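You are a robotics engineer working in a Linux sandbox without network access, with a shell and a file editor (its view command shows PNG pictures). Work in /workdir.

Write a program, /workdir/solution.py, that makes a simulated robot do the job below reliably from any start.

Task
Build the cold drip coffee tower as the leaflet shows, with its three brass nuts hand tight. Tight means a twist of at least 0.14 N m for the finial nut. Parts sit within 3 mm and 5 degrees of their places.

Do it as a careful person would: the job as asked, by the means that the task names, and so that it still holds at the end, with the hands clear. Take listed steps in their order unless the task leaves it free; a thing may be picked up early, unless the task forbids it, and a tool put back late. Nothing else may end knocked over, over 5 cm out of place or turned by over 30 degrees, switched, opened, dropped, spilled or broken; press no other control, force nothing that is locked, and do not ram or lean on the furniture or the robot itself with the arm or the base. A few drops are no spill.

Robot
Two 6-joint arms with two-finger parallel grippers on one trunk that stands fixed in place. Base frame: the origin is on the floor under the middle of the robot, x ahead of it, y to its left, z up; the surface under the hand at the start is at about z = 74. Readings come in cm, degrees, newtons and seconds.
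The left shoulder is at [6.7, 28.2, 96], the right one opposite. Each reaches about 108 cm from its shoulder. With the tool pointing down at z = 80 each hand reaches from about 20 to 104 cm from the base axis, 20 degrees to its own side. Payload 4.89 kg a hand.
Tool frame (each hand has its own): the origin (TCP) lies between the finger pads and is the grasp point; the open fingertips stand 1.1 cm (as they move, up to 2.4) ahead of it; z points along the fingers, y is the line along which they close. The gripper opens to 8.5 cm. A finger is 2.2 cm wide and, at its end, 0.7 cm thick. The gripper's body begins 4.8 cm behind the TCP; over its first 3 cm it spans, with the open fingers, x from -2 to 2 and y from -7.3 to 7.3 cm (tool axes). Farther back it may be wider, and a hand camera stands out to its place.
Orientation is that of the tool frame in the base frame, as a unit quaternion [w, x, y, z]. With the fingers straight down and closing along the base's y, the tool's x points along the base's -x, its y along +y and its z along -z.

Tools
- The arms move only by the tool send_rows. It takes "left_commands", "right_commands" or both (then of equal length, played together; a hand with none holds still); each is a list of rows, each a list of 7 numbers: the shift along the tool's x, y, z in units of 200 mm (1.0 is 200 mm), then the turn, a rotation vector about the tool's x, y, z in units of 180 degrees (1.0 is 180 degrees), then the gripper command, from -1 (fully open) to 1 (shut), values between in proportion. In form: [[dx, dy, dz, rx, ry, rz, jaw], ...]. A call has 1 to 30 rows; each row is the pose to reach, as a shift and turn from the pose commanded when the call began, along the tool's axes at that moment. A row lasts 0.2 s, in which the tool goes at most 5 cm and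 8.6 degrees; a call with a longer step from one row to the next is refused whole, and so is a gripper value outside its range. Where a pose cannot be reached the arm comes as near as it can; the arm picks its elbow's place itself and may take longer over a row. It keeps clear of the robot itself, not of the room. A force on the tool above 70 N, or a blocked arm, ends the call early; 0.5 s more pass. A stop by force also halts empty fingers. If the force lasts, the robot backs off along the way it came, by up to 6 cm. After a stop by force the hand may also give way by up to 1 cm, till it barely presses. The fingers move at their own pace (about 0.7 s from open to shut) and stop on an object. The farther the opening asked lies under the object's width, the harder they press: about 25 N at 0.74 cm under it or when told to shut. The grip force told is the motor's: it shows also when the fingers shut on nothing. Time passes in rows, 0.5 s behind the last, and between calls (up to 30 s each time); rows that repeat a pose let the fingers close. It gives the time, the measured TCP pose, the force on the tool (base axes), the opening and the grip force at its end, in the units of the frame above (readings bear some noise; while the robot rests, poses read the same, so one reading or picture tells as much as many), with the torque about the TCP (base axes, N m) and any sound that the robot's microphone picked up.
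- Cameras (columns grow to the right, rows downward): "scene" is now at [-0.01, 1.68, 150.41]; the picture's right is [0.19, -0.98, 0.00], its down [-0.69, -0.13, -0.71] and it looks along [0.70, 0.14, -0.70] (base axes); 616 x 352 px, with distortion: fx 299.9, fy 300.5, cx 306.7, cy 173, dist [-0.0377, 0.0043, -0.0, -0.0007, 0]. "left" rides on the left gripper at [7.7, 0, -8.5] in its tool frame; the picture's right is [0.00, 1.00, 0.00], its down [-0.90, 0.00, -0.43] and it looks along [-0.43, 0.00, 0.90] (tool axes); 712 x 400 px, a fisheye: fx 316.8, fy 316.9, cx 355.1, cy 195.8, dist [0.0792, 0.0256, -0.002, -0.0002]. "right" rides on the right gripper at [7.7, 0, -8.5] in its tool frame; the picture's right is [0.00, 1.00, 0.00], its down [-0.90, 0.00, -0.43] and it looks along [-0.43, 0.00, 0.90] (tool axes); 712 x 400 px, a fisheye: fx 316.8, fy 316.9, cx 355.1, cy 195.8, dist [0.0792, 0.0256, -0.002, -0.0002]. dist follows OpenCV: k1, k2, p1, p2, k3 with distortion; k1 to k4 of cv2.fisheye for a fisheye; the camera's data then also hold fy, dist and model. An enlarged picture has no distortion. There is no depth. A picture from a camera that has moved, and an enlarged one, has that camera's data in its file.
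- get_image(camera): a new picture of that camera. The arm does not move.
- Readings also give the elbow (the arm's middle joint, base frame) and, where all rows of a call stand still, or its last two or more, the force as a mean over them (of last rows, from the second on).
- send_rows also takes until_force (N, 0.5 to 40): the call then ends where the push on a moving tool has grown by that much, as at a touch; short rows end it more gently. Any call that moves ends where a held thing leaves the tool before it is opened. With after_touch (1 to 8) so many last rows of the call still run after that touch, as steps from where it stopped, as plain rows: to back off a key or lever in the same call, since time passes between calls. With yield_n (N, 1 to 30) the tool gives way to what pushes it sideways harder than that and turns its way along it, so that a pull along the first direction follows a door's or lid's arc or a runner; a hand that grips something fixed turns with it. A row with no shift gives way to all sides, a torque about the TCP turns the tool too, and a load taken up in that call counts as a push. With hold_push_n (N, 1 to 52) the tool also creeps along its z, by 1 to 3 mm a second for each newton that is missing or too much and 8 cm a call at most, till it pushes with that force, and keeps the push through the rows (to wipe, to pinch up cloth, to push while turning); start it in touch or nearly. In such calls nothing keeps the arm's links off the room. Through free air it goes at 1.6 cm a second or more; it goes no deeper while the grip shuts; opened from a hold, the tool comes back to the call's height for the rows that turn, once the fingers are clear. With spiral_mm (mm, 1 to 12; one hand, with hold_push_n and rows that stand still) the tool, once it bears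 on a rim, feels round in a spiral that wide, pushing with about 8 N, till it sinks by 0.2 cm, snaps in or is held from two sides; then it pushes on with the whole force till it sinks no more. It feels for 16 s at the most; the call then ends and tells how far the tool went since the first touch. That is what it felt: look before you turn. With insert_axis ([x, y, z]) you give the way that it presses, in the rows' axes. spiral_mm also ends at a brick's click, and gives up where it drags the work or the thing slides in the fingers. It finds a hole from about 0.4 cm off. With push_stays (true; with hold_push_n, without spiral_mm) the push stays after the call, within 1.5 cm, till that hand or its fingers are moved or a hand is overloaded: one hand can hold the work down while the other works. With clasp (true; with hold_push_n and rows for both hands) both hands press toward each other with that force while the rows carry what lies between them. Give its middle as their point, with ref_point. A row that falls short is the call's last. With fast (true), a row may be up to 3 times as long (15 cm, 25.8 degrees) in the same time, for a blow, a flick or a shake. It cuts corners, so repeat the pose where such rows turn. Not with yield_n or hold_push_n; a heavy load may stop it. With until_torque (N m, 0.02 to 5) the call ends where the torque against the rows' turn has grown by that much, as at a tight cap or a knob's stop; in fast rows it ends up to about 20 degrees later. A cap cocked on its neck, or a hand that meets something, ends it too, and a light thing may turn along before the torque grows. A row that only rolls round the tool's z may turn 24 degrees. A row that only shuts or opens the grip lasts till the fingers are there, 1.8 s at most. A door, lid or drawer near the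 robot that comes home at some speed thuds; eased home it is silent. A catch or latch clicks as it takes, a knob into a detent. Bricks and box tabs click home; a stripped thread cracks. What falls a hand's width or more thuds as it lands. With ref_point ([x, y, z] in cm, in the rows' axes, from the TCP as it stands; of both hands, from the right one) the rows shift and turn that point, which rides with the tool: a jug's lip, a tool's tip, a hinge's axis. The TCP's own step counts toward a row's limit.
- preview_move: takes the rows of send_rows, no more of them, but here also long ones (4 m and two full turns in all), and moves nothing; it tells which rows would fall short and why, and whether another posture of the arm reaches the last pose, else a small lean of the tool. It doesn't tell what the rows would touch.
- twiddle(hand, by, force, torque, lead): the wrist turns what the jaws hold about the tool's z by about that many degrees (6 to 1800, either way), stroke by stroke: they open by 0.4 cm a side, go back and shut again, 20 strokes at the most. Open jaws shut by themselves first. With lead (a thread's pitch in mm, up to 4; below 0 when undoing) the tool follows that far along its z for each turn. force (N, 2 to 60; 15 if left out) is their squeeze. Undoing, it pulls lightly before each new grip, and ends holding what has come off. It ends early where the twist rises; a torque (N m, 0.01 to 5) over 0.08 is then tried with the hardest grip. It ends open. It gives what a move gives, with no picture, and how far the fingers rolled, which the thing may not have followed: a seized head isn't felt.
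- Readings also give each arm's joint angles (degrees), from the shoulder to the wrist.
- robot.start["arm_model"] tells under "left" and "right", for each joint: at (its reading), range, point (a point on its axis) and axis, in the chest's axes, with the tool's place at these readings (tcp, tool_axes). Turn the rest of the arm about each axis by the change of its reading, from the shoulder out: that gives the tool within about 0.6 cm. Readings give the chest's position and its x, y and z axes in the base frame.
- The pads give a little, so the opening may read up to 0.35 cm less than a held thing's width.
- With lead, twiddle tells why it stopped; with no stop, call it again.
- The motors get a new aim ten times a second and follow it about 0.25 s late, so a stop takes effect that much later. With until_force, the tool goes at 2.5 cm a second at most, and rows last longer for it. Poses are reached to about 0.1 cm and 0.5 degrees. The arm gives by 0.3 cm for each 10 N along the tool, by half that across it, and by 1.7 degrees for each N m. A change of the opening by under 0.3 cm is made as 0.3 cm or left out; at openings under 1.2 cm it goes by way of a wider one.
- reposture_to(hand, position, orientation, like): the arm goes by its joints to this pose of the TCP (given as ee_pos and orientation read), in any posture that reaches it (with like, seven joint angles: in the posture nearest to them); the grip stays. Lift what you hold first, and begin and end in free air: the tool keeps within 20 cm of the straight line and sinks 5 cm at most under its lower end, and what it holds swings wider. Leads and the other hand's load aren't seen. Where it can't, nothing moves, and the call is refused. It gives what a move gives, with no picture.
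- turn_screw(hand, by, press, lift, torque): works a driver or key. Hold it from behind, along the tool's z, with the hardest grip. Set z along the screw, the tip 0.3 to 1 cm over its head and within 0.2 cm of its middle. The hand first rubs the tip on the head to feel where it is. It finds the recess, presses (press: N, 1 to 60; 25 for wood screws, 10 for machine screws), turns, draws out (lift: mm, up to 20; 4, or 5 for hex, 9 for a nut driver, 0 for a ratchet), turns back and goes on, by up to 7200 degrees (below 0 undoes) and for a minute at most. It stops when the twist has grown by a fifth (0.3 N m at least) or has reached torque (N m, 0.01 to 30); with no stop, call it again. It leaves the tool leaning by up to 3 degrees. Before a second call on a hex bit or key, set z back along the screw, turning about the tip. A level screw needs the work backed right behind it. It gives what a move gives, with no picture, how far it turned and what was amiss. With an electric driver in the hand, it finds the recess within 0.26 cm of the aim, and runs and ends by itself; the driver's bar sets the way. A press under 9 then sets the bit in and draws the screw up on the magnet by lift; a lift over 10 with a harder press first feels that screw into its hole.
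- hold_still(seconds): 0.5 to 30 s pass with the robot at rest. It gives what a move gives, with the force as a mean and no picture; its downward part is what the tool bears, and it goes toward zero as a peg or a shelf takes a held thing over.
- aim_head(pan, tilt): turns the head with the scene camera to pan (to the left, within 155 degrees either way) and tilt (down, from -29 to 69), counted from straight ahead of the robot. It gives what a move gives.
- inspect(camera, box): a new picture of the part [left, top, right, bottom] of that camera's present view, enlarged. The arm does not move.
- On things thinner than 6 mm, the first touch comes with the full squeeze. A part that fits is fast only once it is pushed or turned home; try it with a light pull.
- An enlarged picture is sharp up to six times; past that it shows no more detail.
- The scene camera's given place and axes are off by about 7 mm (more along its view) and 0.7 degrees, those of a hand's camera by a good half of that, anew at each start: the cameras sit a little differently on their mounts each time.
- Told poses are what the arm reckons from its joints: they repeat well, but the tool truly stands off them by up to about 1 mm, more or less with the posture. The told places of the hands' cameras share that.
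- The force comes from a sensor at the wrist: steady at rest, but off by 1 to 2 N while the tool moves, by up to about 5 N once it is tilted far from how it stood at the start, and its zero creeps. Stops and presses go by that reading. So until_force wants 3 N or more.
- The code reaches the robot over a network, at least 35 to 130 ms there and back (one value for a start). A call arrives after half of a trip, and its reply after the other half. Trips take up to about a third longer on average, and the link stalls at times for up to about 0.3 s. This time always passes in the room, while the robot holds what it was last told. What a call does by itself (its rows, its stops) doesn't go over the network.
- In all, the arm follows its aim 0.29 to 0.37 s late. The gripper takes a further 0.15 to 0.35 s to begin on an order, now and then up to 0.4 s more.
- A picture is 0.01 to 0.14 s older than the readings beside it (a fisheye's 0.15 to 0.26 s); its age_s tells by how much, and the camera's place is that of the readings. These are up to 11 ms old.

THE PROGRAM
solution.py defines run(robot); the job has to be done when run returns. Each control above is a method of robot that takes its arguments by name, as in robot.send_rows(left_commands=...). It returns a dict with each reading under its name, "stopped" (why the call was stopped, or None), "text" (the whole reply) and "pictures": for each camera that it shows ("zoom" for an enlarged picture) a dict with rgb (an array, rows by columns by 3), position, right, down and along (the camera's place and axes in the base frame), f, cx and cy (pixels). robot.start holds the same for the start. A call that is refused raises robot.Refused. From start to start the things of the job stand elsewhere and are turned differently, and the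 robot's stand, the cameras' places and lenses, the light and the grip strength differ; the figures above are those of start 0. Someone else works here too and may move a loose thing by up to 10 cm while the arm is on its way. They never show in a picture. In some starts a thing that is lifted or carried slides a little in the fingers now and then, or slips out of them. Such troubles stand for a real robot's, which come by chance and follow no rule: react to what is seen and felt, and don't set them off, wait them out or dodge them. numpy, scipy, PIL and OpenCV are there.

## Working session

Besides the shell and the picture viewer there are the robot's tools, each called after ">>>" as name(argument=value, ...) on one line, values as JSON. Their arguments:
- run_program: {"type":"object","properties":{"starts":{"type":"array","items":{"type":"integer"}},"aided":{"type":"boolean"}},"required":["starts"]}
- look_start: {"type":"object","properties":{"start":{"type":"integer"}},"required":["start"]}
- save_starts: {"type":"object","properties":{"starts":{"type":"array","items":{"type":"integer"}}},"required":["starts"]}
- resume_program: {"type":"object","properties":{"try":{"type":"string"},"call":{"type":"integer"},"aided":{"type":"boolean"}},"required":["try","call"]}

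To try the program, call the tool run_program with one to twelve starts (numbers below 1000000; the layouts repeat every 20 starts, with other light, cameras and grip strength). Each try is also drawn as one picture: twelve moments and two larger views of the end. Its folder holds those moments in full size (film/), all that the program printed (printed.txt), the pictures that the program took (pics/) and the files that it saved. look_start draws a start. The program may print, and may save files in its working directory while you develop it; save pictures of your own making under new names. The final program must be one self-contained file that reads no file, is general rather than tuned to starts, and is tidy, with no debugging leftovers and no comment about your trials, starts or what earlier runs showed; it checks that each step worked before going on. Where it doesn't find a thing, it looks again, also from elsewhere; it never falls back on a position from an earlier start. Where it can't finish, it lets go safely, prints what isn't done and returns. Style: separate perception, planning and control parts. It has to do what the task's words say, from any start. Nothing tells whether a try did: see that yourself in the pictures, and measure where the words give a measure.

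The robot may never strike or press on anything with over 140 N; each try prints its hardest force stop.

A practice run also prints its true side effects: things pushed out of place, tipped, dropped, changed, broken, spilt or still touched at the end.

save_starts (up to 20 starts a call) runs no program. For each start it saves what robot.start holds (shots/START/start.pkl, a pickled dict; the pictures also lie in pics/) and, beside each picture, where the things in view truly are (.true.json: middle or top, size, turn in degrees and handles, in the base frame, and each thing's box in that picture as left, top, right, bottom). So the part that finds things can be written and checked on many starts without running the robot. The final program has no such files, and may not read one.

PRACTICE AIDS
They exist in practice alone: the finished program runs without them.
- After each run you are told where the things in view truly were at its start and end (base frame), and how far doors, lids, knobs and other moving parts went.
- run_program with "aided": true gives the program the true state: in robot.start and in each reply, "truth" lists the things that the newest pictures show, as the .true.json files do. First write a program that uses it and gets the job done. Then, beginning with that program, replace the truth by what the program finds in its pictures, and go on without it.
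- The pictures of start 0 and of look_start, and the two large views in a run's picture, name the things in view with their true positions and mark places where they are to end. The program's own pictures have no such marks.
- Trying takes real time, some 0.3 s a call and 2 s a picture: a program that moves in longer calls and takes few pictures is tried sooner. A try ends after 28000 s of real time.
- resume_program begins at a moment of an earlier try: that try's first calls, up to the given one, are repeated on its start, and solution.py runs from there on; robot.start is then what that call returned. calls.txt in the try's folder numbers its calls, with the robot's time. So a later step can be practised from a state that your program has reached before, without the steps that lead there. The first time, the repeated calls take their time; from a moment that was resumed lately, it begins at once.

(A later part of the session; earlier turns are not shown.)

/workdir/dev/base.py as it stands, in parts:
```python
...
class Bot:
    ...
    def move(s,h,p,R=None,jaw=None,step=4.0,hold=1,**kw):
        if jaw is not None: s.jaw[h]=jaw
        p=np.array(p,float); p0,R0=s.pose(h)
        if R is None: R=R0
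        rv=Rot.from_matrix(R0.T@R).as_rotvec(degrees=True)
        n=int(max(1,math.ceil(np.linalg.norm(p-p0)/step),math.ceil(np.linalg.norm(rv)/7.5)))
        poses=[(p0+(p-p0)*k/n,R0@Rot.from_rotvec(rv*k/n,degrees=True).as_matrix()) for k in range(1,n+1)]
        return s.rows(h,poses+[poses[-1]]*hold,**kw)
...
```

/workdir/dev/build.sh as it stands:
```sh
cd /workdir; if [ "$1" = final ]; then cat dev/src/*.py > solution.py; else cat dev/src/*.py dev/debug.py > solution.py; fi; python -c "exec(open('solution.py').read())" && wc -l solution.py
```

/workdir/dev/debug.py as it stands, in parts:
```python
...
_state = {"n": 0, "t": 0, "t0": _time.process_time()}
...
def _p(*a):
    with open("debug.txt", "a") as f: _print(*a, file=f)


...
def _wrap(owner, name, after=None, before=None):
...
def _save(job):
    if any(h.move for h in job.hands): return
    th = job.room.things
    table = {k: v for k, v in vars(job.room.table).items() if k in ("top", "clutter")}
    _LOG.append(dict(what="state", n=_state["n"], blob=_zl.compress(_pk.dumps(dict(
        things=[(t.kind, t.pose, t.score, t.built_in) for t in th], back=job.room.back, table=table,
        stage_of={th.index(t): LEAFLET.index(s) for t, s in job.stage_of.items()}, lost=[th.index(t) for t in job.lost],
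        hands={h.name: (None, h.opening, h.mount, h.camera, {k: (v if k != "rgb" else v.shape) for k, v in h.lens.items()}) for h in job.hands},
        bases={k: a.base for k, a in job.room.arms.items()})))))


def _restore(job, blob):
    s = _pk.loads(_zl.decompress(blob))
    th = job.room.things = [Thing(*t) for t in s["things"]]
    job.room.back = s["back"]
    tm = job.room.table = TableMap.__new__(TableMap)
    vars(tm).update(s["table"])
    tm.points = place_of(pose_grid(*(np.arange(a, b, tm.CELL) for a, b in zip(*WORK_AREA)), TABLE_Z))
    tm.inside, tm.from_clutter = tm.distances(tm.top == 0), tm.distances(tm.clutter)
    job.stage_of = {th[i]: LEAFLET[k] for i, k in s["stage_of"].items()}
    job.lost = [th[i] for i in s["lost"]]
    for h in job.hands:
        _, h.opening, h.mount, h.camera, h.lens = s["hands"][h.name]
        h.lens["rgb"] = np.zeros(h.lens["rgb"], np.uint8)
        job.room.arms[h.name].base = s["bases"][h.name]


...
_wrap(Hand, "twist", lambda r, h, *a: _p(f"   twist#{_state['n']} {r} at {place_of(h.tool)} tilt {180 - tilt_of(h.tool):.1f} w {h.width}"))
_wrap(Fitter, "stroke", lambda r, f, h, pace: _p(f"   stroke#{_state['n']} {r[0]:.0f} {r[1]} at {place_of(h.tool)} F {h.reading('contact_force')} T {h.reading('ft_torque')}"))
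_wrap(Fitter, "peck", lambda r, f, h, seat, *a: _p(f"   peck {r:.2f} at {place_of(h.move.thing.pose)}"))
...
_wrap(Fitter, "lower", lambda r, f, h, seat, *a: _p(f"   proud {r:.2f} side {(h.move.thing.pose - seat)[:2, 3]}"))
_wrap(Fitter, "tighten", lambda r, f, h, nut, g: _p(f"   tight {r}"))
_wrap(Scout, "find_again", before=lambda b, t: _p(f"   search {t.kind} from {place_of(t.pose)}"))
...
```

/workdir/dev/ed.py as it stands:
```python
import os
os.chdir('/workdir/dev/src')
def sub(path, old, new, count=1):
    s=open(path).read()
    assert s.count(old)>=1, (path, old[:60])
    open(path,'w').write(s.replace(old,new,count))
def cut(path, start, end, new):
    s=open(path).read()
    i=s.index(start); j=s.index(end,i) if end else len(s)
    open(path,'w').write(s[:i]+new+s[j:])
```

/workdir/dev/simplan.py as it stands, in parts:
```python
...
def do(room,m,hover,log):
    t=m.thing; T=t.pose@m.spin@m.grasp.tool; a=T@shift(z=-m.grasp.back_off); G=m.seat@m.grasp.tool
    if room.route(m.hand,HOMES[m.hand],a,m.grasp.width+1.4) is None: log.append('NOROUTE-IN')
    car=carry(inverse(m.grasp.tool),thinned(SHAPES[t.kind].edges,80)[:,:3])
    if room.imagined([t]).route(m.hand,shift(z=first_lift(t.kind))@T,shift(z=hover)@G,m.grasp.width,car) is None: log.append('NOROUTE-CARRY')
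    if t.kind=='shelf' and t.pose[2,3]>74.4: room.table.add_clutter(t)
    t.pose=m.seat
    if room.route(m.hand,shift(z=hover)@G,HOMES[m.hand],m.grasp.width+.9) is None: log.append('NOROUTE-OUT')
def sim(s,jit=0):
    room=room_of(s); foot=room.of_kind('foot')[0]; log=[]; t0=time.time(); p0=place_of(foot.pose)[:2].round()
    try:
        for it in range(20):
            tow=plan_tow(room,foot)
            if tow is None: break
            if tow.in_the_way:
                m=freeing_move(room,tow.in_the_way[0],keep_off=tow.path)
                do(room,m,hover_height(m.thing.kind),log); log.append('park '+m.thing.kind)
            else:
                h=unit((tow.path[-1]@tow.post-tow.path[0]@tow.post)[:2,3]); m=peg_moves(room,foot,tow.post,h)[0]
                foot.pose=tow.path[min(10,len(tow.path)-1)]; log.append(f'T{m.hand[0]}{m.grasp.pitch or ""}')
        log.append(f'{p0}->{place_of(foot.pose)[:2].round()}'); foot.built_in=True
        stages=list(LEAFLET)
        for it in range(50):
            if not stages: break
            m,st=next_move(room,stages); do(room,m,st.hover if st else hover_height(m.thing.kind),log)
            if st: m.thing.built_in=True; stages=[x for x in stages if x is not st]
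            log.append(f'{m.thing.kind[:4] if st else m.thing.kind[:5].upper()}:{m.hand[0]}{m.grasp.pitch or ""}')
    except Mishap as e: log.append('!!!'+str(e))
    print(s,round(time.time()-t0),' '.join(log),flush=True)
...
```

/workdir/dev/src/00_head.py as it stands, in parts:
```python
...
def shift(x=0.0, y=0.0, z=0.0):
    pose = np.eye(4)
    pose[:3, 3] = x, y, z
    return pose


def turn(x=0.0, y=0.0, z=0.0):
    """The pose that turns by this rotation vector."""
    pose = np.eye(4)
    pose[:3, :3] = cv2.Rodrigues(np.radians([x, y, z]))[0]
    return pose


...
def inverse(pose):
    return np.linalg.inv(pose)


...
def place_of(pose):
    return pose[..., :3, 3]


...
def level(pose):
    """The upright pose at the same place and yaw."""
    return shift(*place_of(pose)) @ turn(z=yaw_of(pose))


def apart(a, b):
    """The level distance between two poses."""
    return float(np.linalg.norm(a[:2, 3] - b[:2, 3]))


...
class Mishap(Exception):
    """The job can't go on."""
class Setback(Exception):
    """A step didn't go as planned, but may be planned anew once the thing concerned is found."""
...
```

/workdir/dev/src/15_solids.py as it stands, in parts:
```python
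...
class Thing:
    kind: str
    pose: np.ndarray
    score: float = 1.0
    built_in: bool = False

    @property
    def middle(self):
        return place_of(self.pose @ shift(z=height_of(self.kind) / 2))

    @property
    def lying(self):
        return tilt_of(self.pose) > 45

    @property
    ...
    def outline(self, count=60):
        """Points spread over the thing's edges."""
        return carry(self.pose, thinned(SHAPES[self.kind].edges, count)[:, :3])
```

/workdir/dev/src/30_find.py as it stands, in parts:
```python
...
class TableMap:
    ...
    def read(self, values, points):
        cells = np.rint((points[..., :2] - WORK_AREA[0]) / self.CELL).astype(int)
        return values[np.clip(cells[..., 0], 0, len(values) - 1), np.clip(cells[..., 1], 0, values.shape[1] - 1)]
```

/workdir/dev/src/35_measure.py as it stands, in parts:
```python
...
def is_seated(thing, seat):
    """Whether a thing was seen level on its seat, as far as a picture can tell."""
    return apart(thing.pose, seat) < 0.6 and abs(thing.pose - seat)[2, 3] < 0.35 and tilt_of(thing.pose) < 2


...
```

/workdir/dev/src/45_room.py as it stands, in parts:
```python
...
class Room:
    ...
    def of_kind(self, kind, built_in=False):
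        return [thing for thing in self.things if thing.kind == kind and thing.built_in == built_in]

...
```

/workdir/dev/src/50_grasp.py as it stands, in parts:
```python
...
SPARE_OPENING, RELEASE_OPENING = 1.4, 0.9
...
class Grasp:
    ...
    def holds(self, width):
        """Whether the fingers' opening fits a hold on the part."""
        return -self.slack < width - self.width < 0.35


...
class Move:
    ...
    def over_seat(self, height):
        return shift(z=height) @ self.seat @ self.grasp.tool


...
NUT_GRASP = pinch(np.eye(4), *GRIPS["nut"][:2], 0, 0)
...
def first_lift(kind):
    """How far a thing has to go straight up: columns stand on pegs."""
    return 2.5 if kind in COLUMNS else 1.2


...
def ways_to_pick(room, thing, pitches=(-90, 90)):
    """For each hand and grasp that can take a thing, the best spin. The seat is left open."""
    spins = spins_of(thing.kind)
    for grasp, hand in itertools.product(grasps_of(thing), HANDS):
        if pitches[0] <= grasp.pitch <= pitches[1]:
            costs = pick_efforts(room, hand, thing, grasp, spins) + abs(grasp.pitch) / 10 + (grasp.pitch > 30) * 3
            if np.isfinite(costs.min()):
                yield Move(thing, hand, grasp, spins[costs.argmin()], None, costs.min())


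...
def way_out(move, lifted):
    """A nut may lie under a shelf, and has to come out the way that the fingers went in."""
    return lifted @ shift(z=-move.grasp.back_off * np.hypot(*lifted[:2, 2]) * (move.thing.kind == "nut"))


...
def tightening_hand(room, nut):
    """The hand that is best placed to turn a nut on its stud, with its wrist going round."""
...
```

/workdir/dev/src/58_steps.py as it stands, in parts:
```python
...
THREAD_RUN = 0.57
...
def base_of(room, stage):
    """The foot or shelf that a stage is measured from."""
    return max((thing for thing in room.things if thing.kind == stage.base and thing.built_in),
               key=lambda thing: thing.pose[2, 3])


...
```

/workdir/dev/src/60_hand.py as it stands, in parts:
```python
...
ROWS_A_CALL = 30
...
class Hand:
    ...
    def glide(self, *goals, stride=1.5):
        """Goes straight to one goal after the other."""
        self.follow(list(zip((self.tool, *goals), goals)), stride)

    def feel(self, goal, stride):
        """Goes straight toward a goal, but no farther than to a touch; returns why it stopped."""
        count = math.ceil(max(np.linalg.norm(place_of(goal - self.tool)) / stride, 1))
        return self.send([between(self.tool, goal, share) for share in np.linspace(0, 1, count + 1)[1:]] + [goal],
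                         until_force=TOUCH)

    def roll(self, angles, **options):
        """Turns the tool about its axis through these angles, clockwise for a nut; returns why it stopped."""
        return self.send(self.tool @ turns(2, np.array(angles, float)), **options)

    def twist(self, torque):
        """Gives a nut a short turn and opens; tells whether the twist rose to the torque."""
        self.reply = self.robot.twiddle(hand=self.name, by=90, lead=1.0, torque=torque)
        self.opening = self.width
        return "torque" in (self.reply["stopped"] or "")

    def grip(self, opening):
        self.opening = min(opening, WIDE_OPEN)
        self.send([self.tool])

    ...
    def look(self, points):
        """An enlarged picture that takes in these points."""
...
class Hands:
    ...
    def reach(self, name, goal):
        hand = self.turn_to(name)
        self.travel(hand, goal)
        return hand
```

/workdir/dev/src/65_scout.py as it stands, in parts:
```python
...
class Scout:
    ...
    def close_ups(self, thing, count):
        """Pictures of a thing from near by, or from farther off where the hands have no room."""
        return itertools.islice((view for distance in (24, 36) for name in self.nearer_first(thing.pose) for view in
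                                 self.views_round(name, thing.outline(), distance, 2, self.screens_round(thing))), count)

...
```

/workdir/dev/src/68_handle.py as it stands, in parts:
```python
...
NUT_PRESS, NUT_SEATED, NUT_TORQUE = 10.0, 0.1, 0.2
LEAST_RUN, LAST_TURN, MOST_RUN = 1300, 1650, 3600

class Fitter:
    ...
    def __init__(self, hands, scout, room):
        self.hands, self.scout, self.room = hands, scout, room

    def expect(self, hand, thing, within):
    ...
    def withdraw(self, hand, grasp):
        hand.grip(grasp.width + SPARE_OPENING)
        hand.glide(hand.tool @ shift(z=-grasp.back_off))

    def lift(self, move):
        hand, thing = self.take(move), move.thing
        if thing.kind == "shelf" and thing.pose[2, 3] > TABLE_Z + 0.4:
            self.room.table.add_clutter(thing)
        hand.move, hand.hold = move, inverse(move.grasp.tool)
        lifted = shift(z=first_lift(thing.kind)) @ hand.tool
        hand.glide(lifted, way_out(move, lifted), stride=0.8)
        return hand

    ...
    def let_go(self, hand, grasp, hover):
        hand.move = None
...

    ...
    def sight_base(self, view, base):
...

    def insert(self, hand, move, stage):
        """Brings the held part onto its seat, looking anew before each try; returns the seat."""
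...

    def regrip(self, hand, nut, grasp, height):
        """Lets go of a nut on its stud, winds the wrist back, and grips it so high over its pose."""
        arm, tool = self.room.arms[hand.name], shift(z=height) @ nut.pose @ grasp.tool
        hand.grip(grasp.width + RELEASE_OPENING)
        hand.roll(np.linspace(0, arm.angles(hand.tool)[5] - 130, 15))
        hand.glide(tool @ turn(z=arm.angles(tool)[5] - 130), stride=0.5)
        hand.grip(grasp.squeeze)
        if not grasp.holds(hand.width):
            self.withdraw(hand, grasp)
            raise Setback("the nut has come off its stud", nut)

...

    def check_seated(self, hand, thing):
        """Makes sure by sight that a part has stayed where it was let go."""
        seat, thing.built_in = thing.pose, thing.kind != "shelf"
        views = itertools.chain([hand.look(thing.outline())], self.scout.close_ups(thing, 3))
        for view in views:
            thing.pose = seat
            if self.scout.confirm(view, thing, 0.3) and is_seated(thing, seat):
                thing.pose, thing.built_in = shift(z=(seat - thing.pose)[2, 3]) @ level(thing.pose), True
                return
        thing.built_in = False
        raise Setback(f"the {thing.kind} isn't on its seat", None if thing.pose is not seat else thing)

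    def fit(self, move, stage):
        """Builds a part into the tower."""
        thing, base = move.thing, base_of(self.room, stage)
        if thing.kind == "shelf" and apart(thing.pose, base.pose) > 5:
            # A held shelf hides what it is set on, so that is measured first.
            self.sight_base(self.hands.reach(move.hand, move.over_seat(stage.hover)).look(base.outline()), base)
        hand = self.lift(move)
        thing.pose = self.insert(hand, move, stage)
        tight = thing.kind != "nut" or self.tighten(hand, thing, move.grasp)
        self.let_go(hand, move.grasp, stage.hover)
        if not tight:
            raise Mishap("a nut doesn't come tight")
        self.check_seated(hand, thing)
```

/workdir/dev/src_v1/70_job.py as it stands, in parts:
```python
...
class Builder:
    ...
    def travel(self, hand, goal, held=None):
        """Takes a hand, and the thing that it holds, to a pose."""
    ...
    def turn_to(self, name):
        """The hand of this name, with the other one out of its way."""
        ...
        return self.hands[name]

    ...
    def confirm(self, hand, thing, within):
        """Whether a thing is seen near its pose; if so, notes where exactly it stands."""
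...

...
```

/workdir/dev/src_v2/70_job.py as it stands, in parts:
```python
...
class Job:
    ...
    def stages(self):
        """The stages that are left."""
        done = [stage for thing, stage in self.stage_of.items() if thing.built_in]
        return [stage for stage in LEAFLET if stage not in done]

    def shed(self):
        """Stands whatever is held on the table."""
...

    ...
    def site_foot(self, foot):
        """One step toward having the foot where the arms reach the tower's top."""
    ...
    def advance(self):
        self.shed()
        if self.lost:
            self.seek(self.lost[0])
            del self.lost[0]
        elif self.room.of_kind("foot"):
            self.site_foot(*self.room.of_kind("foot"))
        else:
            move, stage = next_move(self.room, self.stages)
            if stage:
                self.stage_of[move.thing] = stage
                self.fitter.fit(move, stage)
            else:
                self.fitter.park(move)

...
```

```bash
cd /workdir/dev; python - <<'EOF'
exec(open('/workdir/dev/ed.py').read())
sub('15_solids.py','''    built_in: bool = False
''','''    built_in: bool = False
    tight: bool = False
''')
sub('68_handle.py','''        self.hands, self.scout, self.room = hands, scout, room
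''','''        self.hands, self.scout, self.room, self.runs = hands, scout, room, Counter()
''')
sub('68_handle.py','''        hand.move, hand.hold = move, inverse(move.grasp.tool)
''','''        hand.move, hand.hold, move.spin = move, inverse(move.grasp.tool), np.eye(4)
''')
cut('68_handle.py','    def regrip(',None,'''    def check_seated(self, hand, thing):
        """Makes sure by sight that a part has stayed where it was let go."""
        seat, thing.built_in = thing.pose, thing.kind != "shelf"
        for view in itertools.chain([hand.look(thing.outline())], self.scout.close_ups(thing, 3)):
            thing.pose = seat
            if self.scout.confirm(view, thing, 0.3) and is_seated(thing, seat):
                thing.pose, thing.built_in = shift(z=(seat - thing.pose)[2, 3]) @ level(thing.pose), True
                return
        thing.built_in = False
        raise Setback(f"the {thing.kind} isn't on its seat", thing if thing.pose is seat else None)

    def fit(self, move, stage):
        """Builds a part into the tower."""
        thing, base = move.thing, base_of(self.room, stage)
        if thing.kind == "shelf" and apart(thing.pose, base.pose) > 5:
            # A held shelf hides what it is set on, so that is measured first.
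            self.sight_base(self.hands.reach(move.hand, move.over_seat(stage.hover)).look(base.outline()), base)
        hand = self.lift(move)
        thing.pose = self.insert(hand, move, stage)
        self.let_go(hand, move.grasp, stage.hover)
        self.check_seated(hand, thing)

    def wound_back(self, hand, nut, height):
        """The tool's pose so high over a hold on a nut, with a whole stroke of the wrist ahead of it."""
        tool = shift(z=height) @ nut.pose @ NUT_GRASP.tool
        return tool @ turn(z=self.room.arms[hand.name].angles(tool)[5] - HALF_STROKE)

    def regrip(self, hand, nut, height):
        """Lets go of a nut on its stud, winds the wrist back, and grips anew."""
        hand.grip(NUT_GRASP.width + RELEASE_OPENING)
        hand.roll(np.linspace(0, self.room.arms[hand.name].angles(hand.tool)[5] - HALF_STROKE, 15))
        hand.feel(self.wound_back(hand, nut, height), 0.4)
        hand.grip(NUT_GRASP.squeeze)
        if not NUT_GRASP.holds(hand.width):
            self.withdraw(hand, NUT_GRASP)
            nut.built_in, self.runs[nut] = False, 0
            raise Setback("the nut has come off its stud", nut)

    def stroke(self, hand, nut):
        """Turns a nut on, with a press that keeps its column from turning along; tells whether it seated."""
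        arm, pace = self.room.arms[hand.name], 10 if self.runs[nut] < LAST_TURN else 6
        first = arm.angles(hand.tool)[5]
        # Unpressed, the column follows the nut back to the end of its play, and from there to square.
        hand.roll([-8, -16, -16, -16, -10])
        angles = np.arange(ROWS_A_CALL - 3) * pace
        stop = hand.roll([0, 0, 0, *angles], hold_push_n=NUT_PRESS, until_torque=NUT_SEATED)
        self.runs[nut] += max(first - arm.angles(hand.tool)[5], 60)
        return bool(stop)

    def tighten(self, nut):
        """Screws down a nut that sits on its stud; it has to come tight after its full run of thread."""
        hand = self.hands.turn_to(tightening_hand(self.room, nut))
        hand.opening = NUT_GRASP.width + SPARE_OPENING
        self.hands.travel(hand, self.wound_back(hand, nut, 4))
        self.scout.confirm(hand.look(nut.outline()), nut, 0.3)
        hand.glide(self.wound_back(hand, nut, 3))
        resists = False
        while not resists and self.runs[nut] < MOST_RUN:
            self.regrip(hand, nut, 0.05)
            if self.stroke(hand, nut):
                self.regrip(hand, nut, 0.15 - THREAD_RUN)
                resists = hand.twist(NUT_TORQUE)
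        self.let_go(hand, NUT_GRASP, 5)
        if not resists or self.runs[nut] < LEAST_RUN:
            raise Mishap("a nut doesn't run down its thread")
        nut.pose, nut.tight = shift(z=-THREAD_RUN) @ nut.pose, True
''')
sub('68_handle.py','LEAST_RUN, LAST_TURN, MOST_RUN = 1300, 1650, 3600','HALF_STROKE, LEAST_RUN, LAST_TURN, MOST_RUN = 125, 1300, 1650, 3600')
sub('70_job.py','''if thing.built_in]
''','''
                if thing.built_in and (thing.tight or thing.kind != "nut")]
''')
sub('70_job.py','items() \n','items()\n')
sub('70_job.py','''        self.shed()
        if self.lost:''','''        self.shed()
        slack = [nut for nut in self.room.of_kind("nut", built_in=True) if not nut.tight]
        if self.lost:''')
sub('70_job.py','''            self.site_foot(*self.room.of_kind("foot"))
''','''            self.site_foot(*self.room.of_kind("foot"))
        elif slack:
            self.fitter.tighten(slack[0])
''')
s=open('/workdir/dev/debug.py').read()
s=s.replace('''lambda r, f, h, pace: _p(f"   stroke#{_state['n']} {r[0]:.0f} {r[1]} at''','''lambda r, f, h, nut: _p(f"   stroke#{_state['n']} {f.runs[nut]:.0f} {r} at''')
s=s.replace('''_wrap(Fitter, "tighten", lambda r, f, h, nut, g: _p(f"   tight {r}"))''','''_wrap(Fitter, "tighten", before=lambda f, nut: _p(f"[{_state['n']} t={_state['t']:.0f}] TIGHTEN {place_of(nut.pose)}"))''')
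s=s.replace("t.score, t.built_in) for t in th]","t.score, t.built_in, t.tight) for t in th]")
s=s.replace('''    th = job.room.things = [Thing(*t) for t in s["things"]]''','''    th = job.room.things = [Thing(*t, *([t[3]] if len(t) == 4 else [])) for t in s["things"]]''')
open('/workdir/dev/debug.py','w').write(s)
s=open('/workdir/dev/simplan.py').read()
s=s.replace('''stages=[x for x in stages if x is not st]
''','''stages=[x for x in stages if x is not st]
            if st and st.kind=='nut': log.append('t'+tightening_hand(room,m.thing)[0])
''').replace("shift(z=first_lift(t.kind))@T","way_out(m,shift(z=first_lift(t.kind))@T)")
open('/workdir/dev/simplan.py','w').write(s)
EOF
bash build.sh; time bash simall.sh
```

```text
2416 solution.py
0 19 park filter disc park nut Tl Tl [82. 18.]->[75. 11.] cara:l funn:l long:r long:r15 long:r15 shel:l filt:l15 filt:l15 barr:r15 spre:l stud:r stud:l15 stud:l15 shel:l20 tl nut:l15 tl nut:l15 tl nut:l15 valv:r15 wate:r15 lid:l15
1 16 park filter disc Tl Tl [81.  7.]->[72.  1.] cara:l funn:l long:r long:r long:r shel:l filt:l filt:r15 barr:r spre:r stud:r stud:r stud:r shel:l tl nut:l15 tr nut:r15 tr nut:l15 valv:r wate:r30 lid:r15
2 15 Tl Tl [79.  8.]->[72.  6.] cara:l15 funn:l long:r long:r15 long:r15 shel:l filt:l filt:r15 barr:r spre:r stud:r stud:r stud:r15 shel:l tl nut:l15 tl nut:l15 tl nut:l30 valv:r15 wate:r30 lid:r15
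3 15 Tl Tl [82. -0.]->[73. -1.] cara:l funn:l long:r long:r long:r shel:l filt:l filt:l15 barr:r spre:r stud:r stud:r stud:r15 shel:l tl nut:l15 NUT:l-38 tl nut:l15 NUT:l-38 tr nut:l15 valv:r wate:r30 lid:r15
4 17 park nut Tl15 Tl Tl15 [80. 23.]->[68. 15.] cara:l funn:l long:r long:r long:r shel:l filt:l filt:r15 barr:l15 spre:l stud:l stud:r stud:r15 shel:l tl nut:l-15 tl nut:r15 tl nut:r30 valv:l wate:l15 lid:r30
5 18 park nut Tr15 Tr15 Tr15 [85.  9.]->[72.  8.] cara:l funn:l long:r long:r long:r15 shel:l filt:l filt:l-15 barr:r15 spre:r stud:r stud:r stud:r15 shel:l tl nut:l15 tl nut:l15 tl nut:r15 valv:r15 wate:r30 lid:r15
6 19 park valve Tl Tl Tl [88.  5.]->[76.  5.] cara:l funn:l long:r long:r long:r15 shel:l filt:l filt:r30 barr:r spre:r15 stud:r stud:r stud:r15 shel:l tl nut:l15 tl nut:l15 tr nut:r15 valv:r15 WATER:l-45 wate:r15 lid:r30
7 18 park nut Tl Tl [82. 16.]->[74. 12.] cara:l15 funn:l long:r long:r15 long:r15 shel:l filt:l filt:r15 barr:l spre:r15 stud:r stud:r15 stud:l15 shel:l tl nut:l15 tl nut:r15 tl nut:r30 VALVE:r-38 valv:r15 wate:l15 lid:l15
8 21 park nut park nut Tr Tr Tr Tr [87.  4.]->[74. -8.] cara:l funn:l long:r long:r long:r shel:l filt:l filt:r15 barr:r STUDD:r STUDD:r STUDD:r WATER:r30 SPREA:r-45 spre:l15 stud:r stud:r stud:r shel:l tr nut:r15 tr nut:l15 tr nut:l30 valv:r wate:l15 lid:r15
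9 19 park filter disc park lid Tl Tl Tl [86. 19.]->[74. 11.] cara:l funn:l15 long:r long:r15 long:r15 shel:l filt:l filt:r15 barr:r15 spre:r15 stud:r stud:l15 stud:r15 shel:l tl nut:l15 tl nut:l15 tl nut:r15 valv:r15 WATER:l-52 wate:l15 lid:l15
10 23 park nut park nut park water glass Tl15 Tl15 Tl15 Tr Tr [101.   3.]->[77.  1.] cara:l funn:l long:r long:r long:r15 shel:l filt:l filt:r15 STUDD:r STUDD:r STUDD:r BARRE:r-52 barr:r spre:r stud:r stud:r stud:r15 shel:l tr nut:r15 tl nut:r15 tl nut:r15 valv:r15 wate:r15 lid:r15
11 14 Tl [77. 14.]->[75. 10.] cara:l funn:l long:r long:r long:r15 shel:l filt:l filt:l15 barr:r15 spre:r15 stud:r stud:r15 stud:r30 shel:l tl nut:l15 tl nut:r15 tl nut:r30 valv:r15 wate:r30 lid:r30
12 16 park barrel Tl Tl [83. 11.]->[74.  9.] cara:l funn:l long:r long:r long:r15 shel:l filt:l filt:r15 barr:r spre:l stud:r stud:r15 stud:r15 shel:l tl nut:l15 tl nut:r15 tl nut:l15 valv:r15 WATER:l-52 wate:r15 lid:r30
13 19 park filter disc Tl Tl [80. 24.]->[72. 20.] cara:l funn:l long:r long:l long:l15 shel:l filt:l filt:l15 barr:r30 spre:r15 stud:l15 stud:l15 stud:l30 shel:l tl nut:l30 tl nut:r15 tl nut:l15 VALVE:l-45 valv:l-15 wate:r30 lid:r30
14 19 park barrel park nut Tl Tl [77. 20.]->[69. 15.] cara:l funn:l long:r long:l15 long:r shel:l filt:l filt:r15 barr:r spre:r15 stud:r stud:l stud:r15 shel:l tl nut:l15 tl nut:r15 tl nut:r30 valv:l30 wate:r15 lid:l30
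15 17 park nut park valve Tl Tl Tl [86. 20.]->[75.  9.] cara:l funn:l long:r long:r15 long:r15 shel:l filt:l-15 filt:r15 barr:r30 spre:l stud:r stud:r15 stud:r30 shel:l tl nut:l15 tl nut:r15 tl nut:r30 valv:r15 wate:l30 LID:r-45 lid:r30
16 17 park filter disc Tl [77. 15.]->[74. 11.] cara:l funn:l long:r long:r15 long:r shel:l filt:l filt:r15 barr:r spre:r15 stud:r stud:r15 stud:r30 shel:l tl nut:l15 tl nut:l15 tl nut:r30 valv:r30 WATER:r-52 wate:r15 lid:r30
17 16 Tl Tl Tl [82.  3.]->[72. -0.] cara:l funn:l long:r long:r long:r shel:l filt:l filt:r15 barr:r30 spre:r stud:r stud:r stud:r15 shel:l tr nut:r15 tl nut:l15 tl nut:l15 valv:r WATER:r-45 wate:r lid:r15
18 18 park nut park valve Tr Tr [81.  3.]->[74. -4.] cara:l funn:l long:r long:r long:r shel:l filt:l filt:r-15 barr:r30 spre:r15 stud:r stud:r stud:r shel:l tl nut:l15 tr nut:l15 tr nut:l30 valv:r WATER:r-45 wate:r lid:r15
19 20 park nut park nut park nut Tr15 Tr15 Tr15 Tl [90.  9.]->[72.  3.] cara:l funn:l long:r long:r long:r shel:l filt:l filt:r15 barr:r spre:r stud:r stud:r stud:r shel:l tl nut:l15 tr nut:r15 tl nut:l-15 valv:r15 wate:r15 lid:r15
real	3m0.545s
user	5m39.853s
sys	0m14.302s
```

```bash
cd /workdir/dev; sed -i 's|abs(grasp.pitch) / 10 + (grasp.pitch > 30) \* 3|abs(grasp.pitch) / 7 + (grasp.pitch > 30) * 3|' src/50_grasp.py; bash build.sh; awk 'length>120{print FILENAME": "FNR}' src/*.py
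```

```text
2416 solution.py
src/20_camera.py: 237
src/65_scout.py: 95
```

>>> run_program(starts=[1,11,10,3], aided=true)

```text
start 1: the program ran to its end; ended at 1967 s after 724 calls; force stops 0; side effects: none; picture: runs/023_start1/film.png
truly, at the start (base frame, cm): tower foot middle [80.5, 7.8, 75.7], turned 5.0 degrees; long column middle [88.1, -27.9, 82.2], turned -74.0 degrees; studded column middle [82.4, -29.6, 81.2], turned -74.0 degrees; long column middle [89.6, -32.9, 82.2], turned -74.0 degrees; studded column middle [83.8, -34.6, 81.2], turned -74.0 degrees; long column middle [91.1, -37.9, 82.2], turned -74.0 degrees; studded column middle [85.3, -39.6, 81.2], turned -74.0 degrees; tower shelf middle [73.8, 28.0, 76.0], turned 86.0 degrees; tower shelf middle [93.2, 26.2, 76.0], turned -93.0 degrees; carafe middle [86.5, 52.5, 78.0], turned 9.0 degrees; carafe funnel middle [77.0, 47.4, 75.0], turned -25.0 degrees; filter holder middle [88.7, 40.2, 75.5], turned 80.0 degrees; filter disc middle [65.8, 9.0, 75.1], turned -90.0 degrees; amber grounds barrel middle [86.7, -14.8, 76.9], turned 121.0 degrees; drip spreader middle [68.7, -38.2, 74.8], turned -71.0 degrees; drip valve middle [69.1, -10.6, 75.7], turned -46.0 degrees
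truly, at the end (base frame, cm): tower foot middle [71.5, 1.7, 75.7], turned 2.0 degrees; long column middle [71.3, 7.0, 83.2], turned 2.0 degrees; studded column middle [71.4, 7.0, 95.2], turned 2.0 degrees; long column middle [66.3, -2.6, 83.2], turned 3.0 degrees; studded column middle [77.0, -2.2, 95.2], turned 0.0 degrees; long column middle [77.1, -2.2, 83.2], turned 1.0 degrees; studded column middle [66.3, -2.5, 95.2], turned 3.0 degrees; tower shelf middle [71.5, 2.3, 88.4], turned 2.0 degrees; tower shelf middle [71.5, 2.3, 99.6], turned 2.0 degrees; carafe middle [71.6, 0.7, 80.0], turned -29.0 degrees; carafe funnel middle [71.6, 0.7, 84.1], turned -64.0 degrees; filter holder middle [71.5, 0.8, 89.0], turned 43.0 degrees; filter disc middle [71.6, 0.8, 90.5], turned -139.0 degrees; amber grounds barrel middle [71.6, 0.8, 92.7], turned 133.0 degrees; drip spreader middle [71.6, 0.8, 95.7], turned -39.0 degrees; drip valve middle [71.6, 0.8, 100.5], turned -72.0 degrees
220 Setback: the fingers didn't get hold of the filter disc
442 Setback: the nut slipped out of the fingers
724 The tower stands, with its three nuts tight.

start 11: the program ran to its end; ended at 1745 s after 630 calls; force stops 0; side effects: none; picture: runs/023_start11/film.png
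truly, at the start (base frame, cm): tower foot middle [77.2, 13.3, 75.7], turned 157.0 degrees; long column middle [84.5, -17.7, 82.2], turned -76.0 degrees; studded column middle [78.7, -19.1, 81.2], turned -76.0 degrees; long column middle [85.8, -22.7, 82.2], turned -76.0 degrees; studded column middle [79.9, -24.2, 81.2], turned -76.0 degrees; long column middle [87.0, -27.8, 82.2], turned -76.0 degrees; studded column middle [81.1, -29.2, 81.2], turned -76.0 degrees; tower shelf middle [73.3, 33.5, 76.0], turned 14.0 degrees; tower shelf middle [94.7, 33.0, 76.0], turned -86.0 degrees; carafe middle [85.8, 52.5, 78.0], turned 169.0 degrees; carafe funnel middle [64.3, 48.2, 75.0], turned -87.0 degrees; filter holder middle [73.0, 49.2, 75.5], turned -147.0 degrees; filter disc middle [92.6, 9.0, 75.1], turned 0.0 degrees; amber grounds barrel middle [99.7, -19.1, 76.9], turned 36.0 degrees; drip spreader middle [66.7, -25.7, 74.8], turned 161.0 degrees; drip valve middle [64.0, -8.3, 75.7], turned -129.0 degrees
truly, at the end (base frame, cm): tower foot middle [74.8, 9.7, 75.7], turned 153.0 degrees; long column middle [81.5, 11.0, 83.2], turned -27.0 degrees; studded column middle [81.5, 11.0, 95.2], turned -116.0 degrees; long column middle [71.8, 15.8, 83.2], turned -28.0 degrees; studded column middle [71.8, 15.7, 95.2], turned 61.0 degrees; long column middle [72.5, 5.0, 83.2], turned 64.0 degrees; studded column middle [72.5, 5.0, 95.2], turned 65.0 degrees; tower shelf middle [74.6, 9.1, 88.4], turned 153.0 degrees; tower shelf middle [74.6, 9.2, 99.6], turned 153.0 degrees; carafe middle [75.3, 10.5, 80.0], turned 132.0 degrees; carafe funnel middle [75.3, 10.6, 84.1], turned -124.0 degrees; filter holder middle [75.2, 10.5, 89.0], turned -165.0 degrees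; filter disc middle [75.3, 10.5, 90.5], turned 23.0 degrees; amber grounds barrel middle [75.2, 10.5, 92.7], turned 59.0 degrees; drip spreader middle [75.1, 10.5, 95.7], turned 175.0 degrees; drip valve middle [75.3, 10.6, 100.5], turned -97.0 degrees
597 Setback: the fingers didn't get hold of the lid
630 The tower stands, with its three nuts tight.

start 10: the program ran to its end; ended at 2435 s after 939 calls; force stops 0; side effects: none; picture: runs/023_start10/film.png
truly, at the start (base frame, cm): tower foot middle [100.1, 3.3, 75.7], turned 64.0 degrees; long column middle [87.1, -32.3, 82.2], turned -109.0 degrees; studded column middle [81.4, -30.4, 81.2], turned -109.0 degrees; long column middle [85.4, -37.2, 82.2], turned -109.0 degrees; studded column middle [79.7, -35.3, 81.2], turned -109.0 degrees; long column middle [83.7, -42.2, 82.2], turned -109.0 degrees; studded column middle [78.1, -40.2, 81.2], turned -109.0 degrees; tower shelf middle [69.8, 20.8, 76.0], turned -180.0 degrees; tower shelf middle [91.0, 23.0, 76.0], turned -90.0 degrees; carafe middle [88.2, 36.6, 78.0], turned -25.0 degrees; carafe funnel middle [71.4, 40.4, 75.0], turned -100.0 degrees; filter holder middle [86.3, 50.1, 75.5], turned 65.0 degrees; filter disc middle [66.3, -41.5, 75.1], turned -98.0 degrees; amber grounds barrel middle [110.8, -18.3, 76.9], turned -120.0 degrees; drip spreader middle [70.8, -13.2, 74.8], turned -53.0 degrees; drip valve middle [91.3, -20.6, 75.7], turned 88.0 degrees
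truly, at the end (base frame, cm): tower foot middle [73.5, 1.0, 75.7], turned 95.0 degrees; long column middle [68.3, 0.6, 83.2], turned -175.0 degrees; studded column middle [68.3, 0.6, 95.2], turned -174.0 degrees; long column middle [78.1, -4.0, 83.2], turned -84.0 degrees; studded column middle [77.1, 6.8, 95.2], turned -84.0 degrees; long column middle [77.1, 6.8, 83.2], turned 5.0 degrees; studded column middle [78.0, -4.0, 95.2], turned 8.0 degrees; tower shelf middle [72.9, 1.0, 88.4], turned 95.0 degrees; tower shelf middle [72.9, 1.0, 99.6], turned 95.0 degrees; carafe middle [74.5, 1.2, 80.0], turned -59.0 degrees; carafe funnel middle [74.4, 1.2, 84.1], turned -125.0 degrees; filter holder middle [74.4, 1.1, 89.0], turned 51.0 degrees; filter disc middle [74.4, 1.1, 90.5], turned -43.0 degrees; amber grounds barrel middle [74.4, 1.1, 92.7], turned -105.0 degrees; drip spreader middle [74.4, 1.0, 95.7], turned -88.0 degrees; drip valve middle [74.4, 1.1, 100.5], turned 83.0 degrees
115 Setback: the foot isn't where it should be
147 Setback: the foot isn't where it should be
170 Setback: the foot isn't where it should be
592 Setback: the shelf doesn't go home
939 The tower stands, with its three nuts tight.

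start 3: the program ran to its end; ended at 1713 s after 634 calls; force stops 0; side effects: none; picture: runs/023_start3/film.png
truly, at the start (base frame, cm): tower foot middle [82.5, 0.0, 75.7], turned -78.0 degrees; long column middle [79.7, -21.5, 82.2], turned -87.0 degrees; studded column middle [73.7, -21.8, 81.2], turned -87.0 degrees; long column middle [80.0, -26.7, 82.2], turned -87.0 degrees; studded column middle [74.0, -27.0, 81.2], turned -87.0 degrees; long column middle [80.3, -31.9, 82.2], turned -87.0 degrees; studded column middle [74.3, -32.2, 81.2], turned -87.0 degrees; tower shelf middle [69.6, 24.9, 76.0], turned -92.0 degrees; tower shelf middle [96.0, 28.4, 75.9], turned 97.0 degrees; carafe middle [86.7, 48.2, 78.0], turned 21.0 degrees; carafe funnel middle [75.2, 41.2, 75.0], turned -117.0 degrees; filter holder middle [65.5, 44.2, 75.5], turned 96.0 degrees; filter disc middle [64.2, 8.9, 75.1], turned -95.0 degrees; amber grounds barrel middle [78.8, -49.5, 76.9], turned 171.0 degrees; drip spreader middle [64.6, -30.0, 74.8], turned -113.0 degrees; drip valve middle [67.7, -13.1, 75.7], turned -156.0 degrees
truly, at the end (base frame, cm): tower foot middle [75.2, 0.8, 75.7], turned -56.0 degrees; long column middle [79.6, 3.8, 83.2], turned -56.0 degrees; studded column middle [79.6, 3.7, 95.2], turned -56.0 degrees; long column middle [68.8, 3.0, 83.2], turned -56.0 degrees; studded column middle [68.8, 3.0, 95.2], turned -55.0 degrees; long column middle [74.8, -5.9, 83.2], turned -55.0 degrees; studded column middle [74.8, -5.9, 95.2], turned -55.0 degrees; tower shelf middle [75.7, 1.2, 99.6], turned -56.0 degrees; tower shelf middle [75.7, 1.2, 88.4], turned -56.0 degrees; carafe middle [74.4, 0.2, 80.0], turned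 -14.0 degrees; carafe funnel middle [74.4, 0.2, 84.1], turned -153.0 degrees; filter holder middle [74.4, 0.3, 89.0], turned 51.0 degrees; filter disc middle [74.4, 0.3, 90.5], turned -101.0 degrees; amber grounds barrel middle [74.4, 0.3, 92.7], turned -144.0 degrees; drip spreader middle [74.3, 0.4, 95.7], turned -89.0 degrees; drip valve middle [74.4, 0.3, 100.5], turned -132.0 degrees
634 The tower stands, with its three nuts tight.
```

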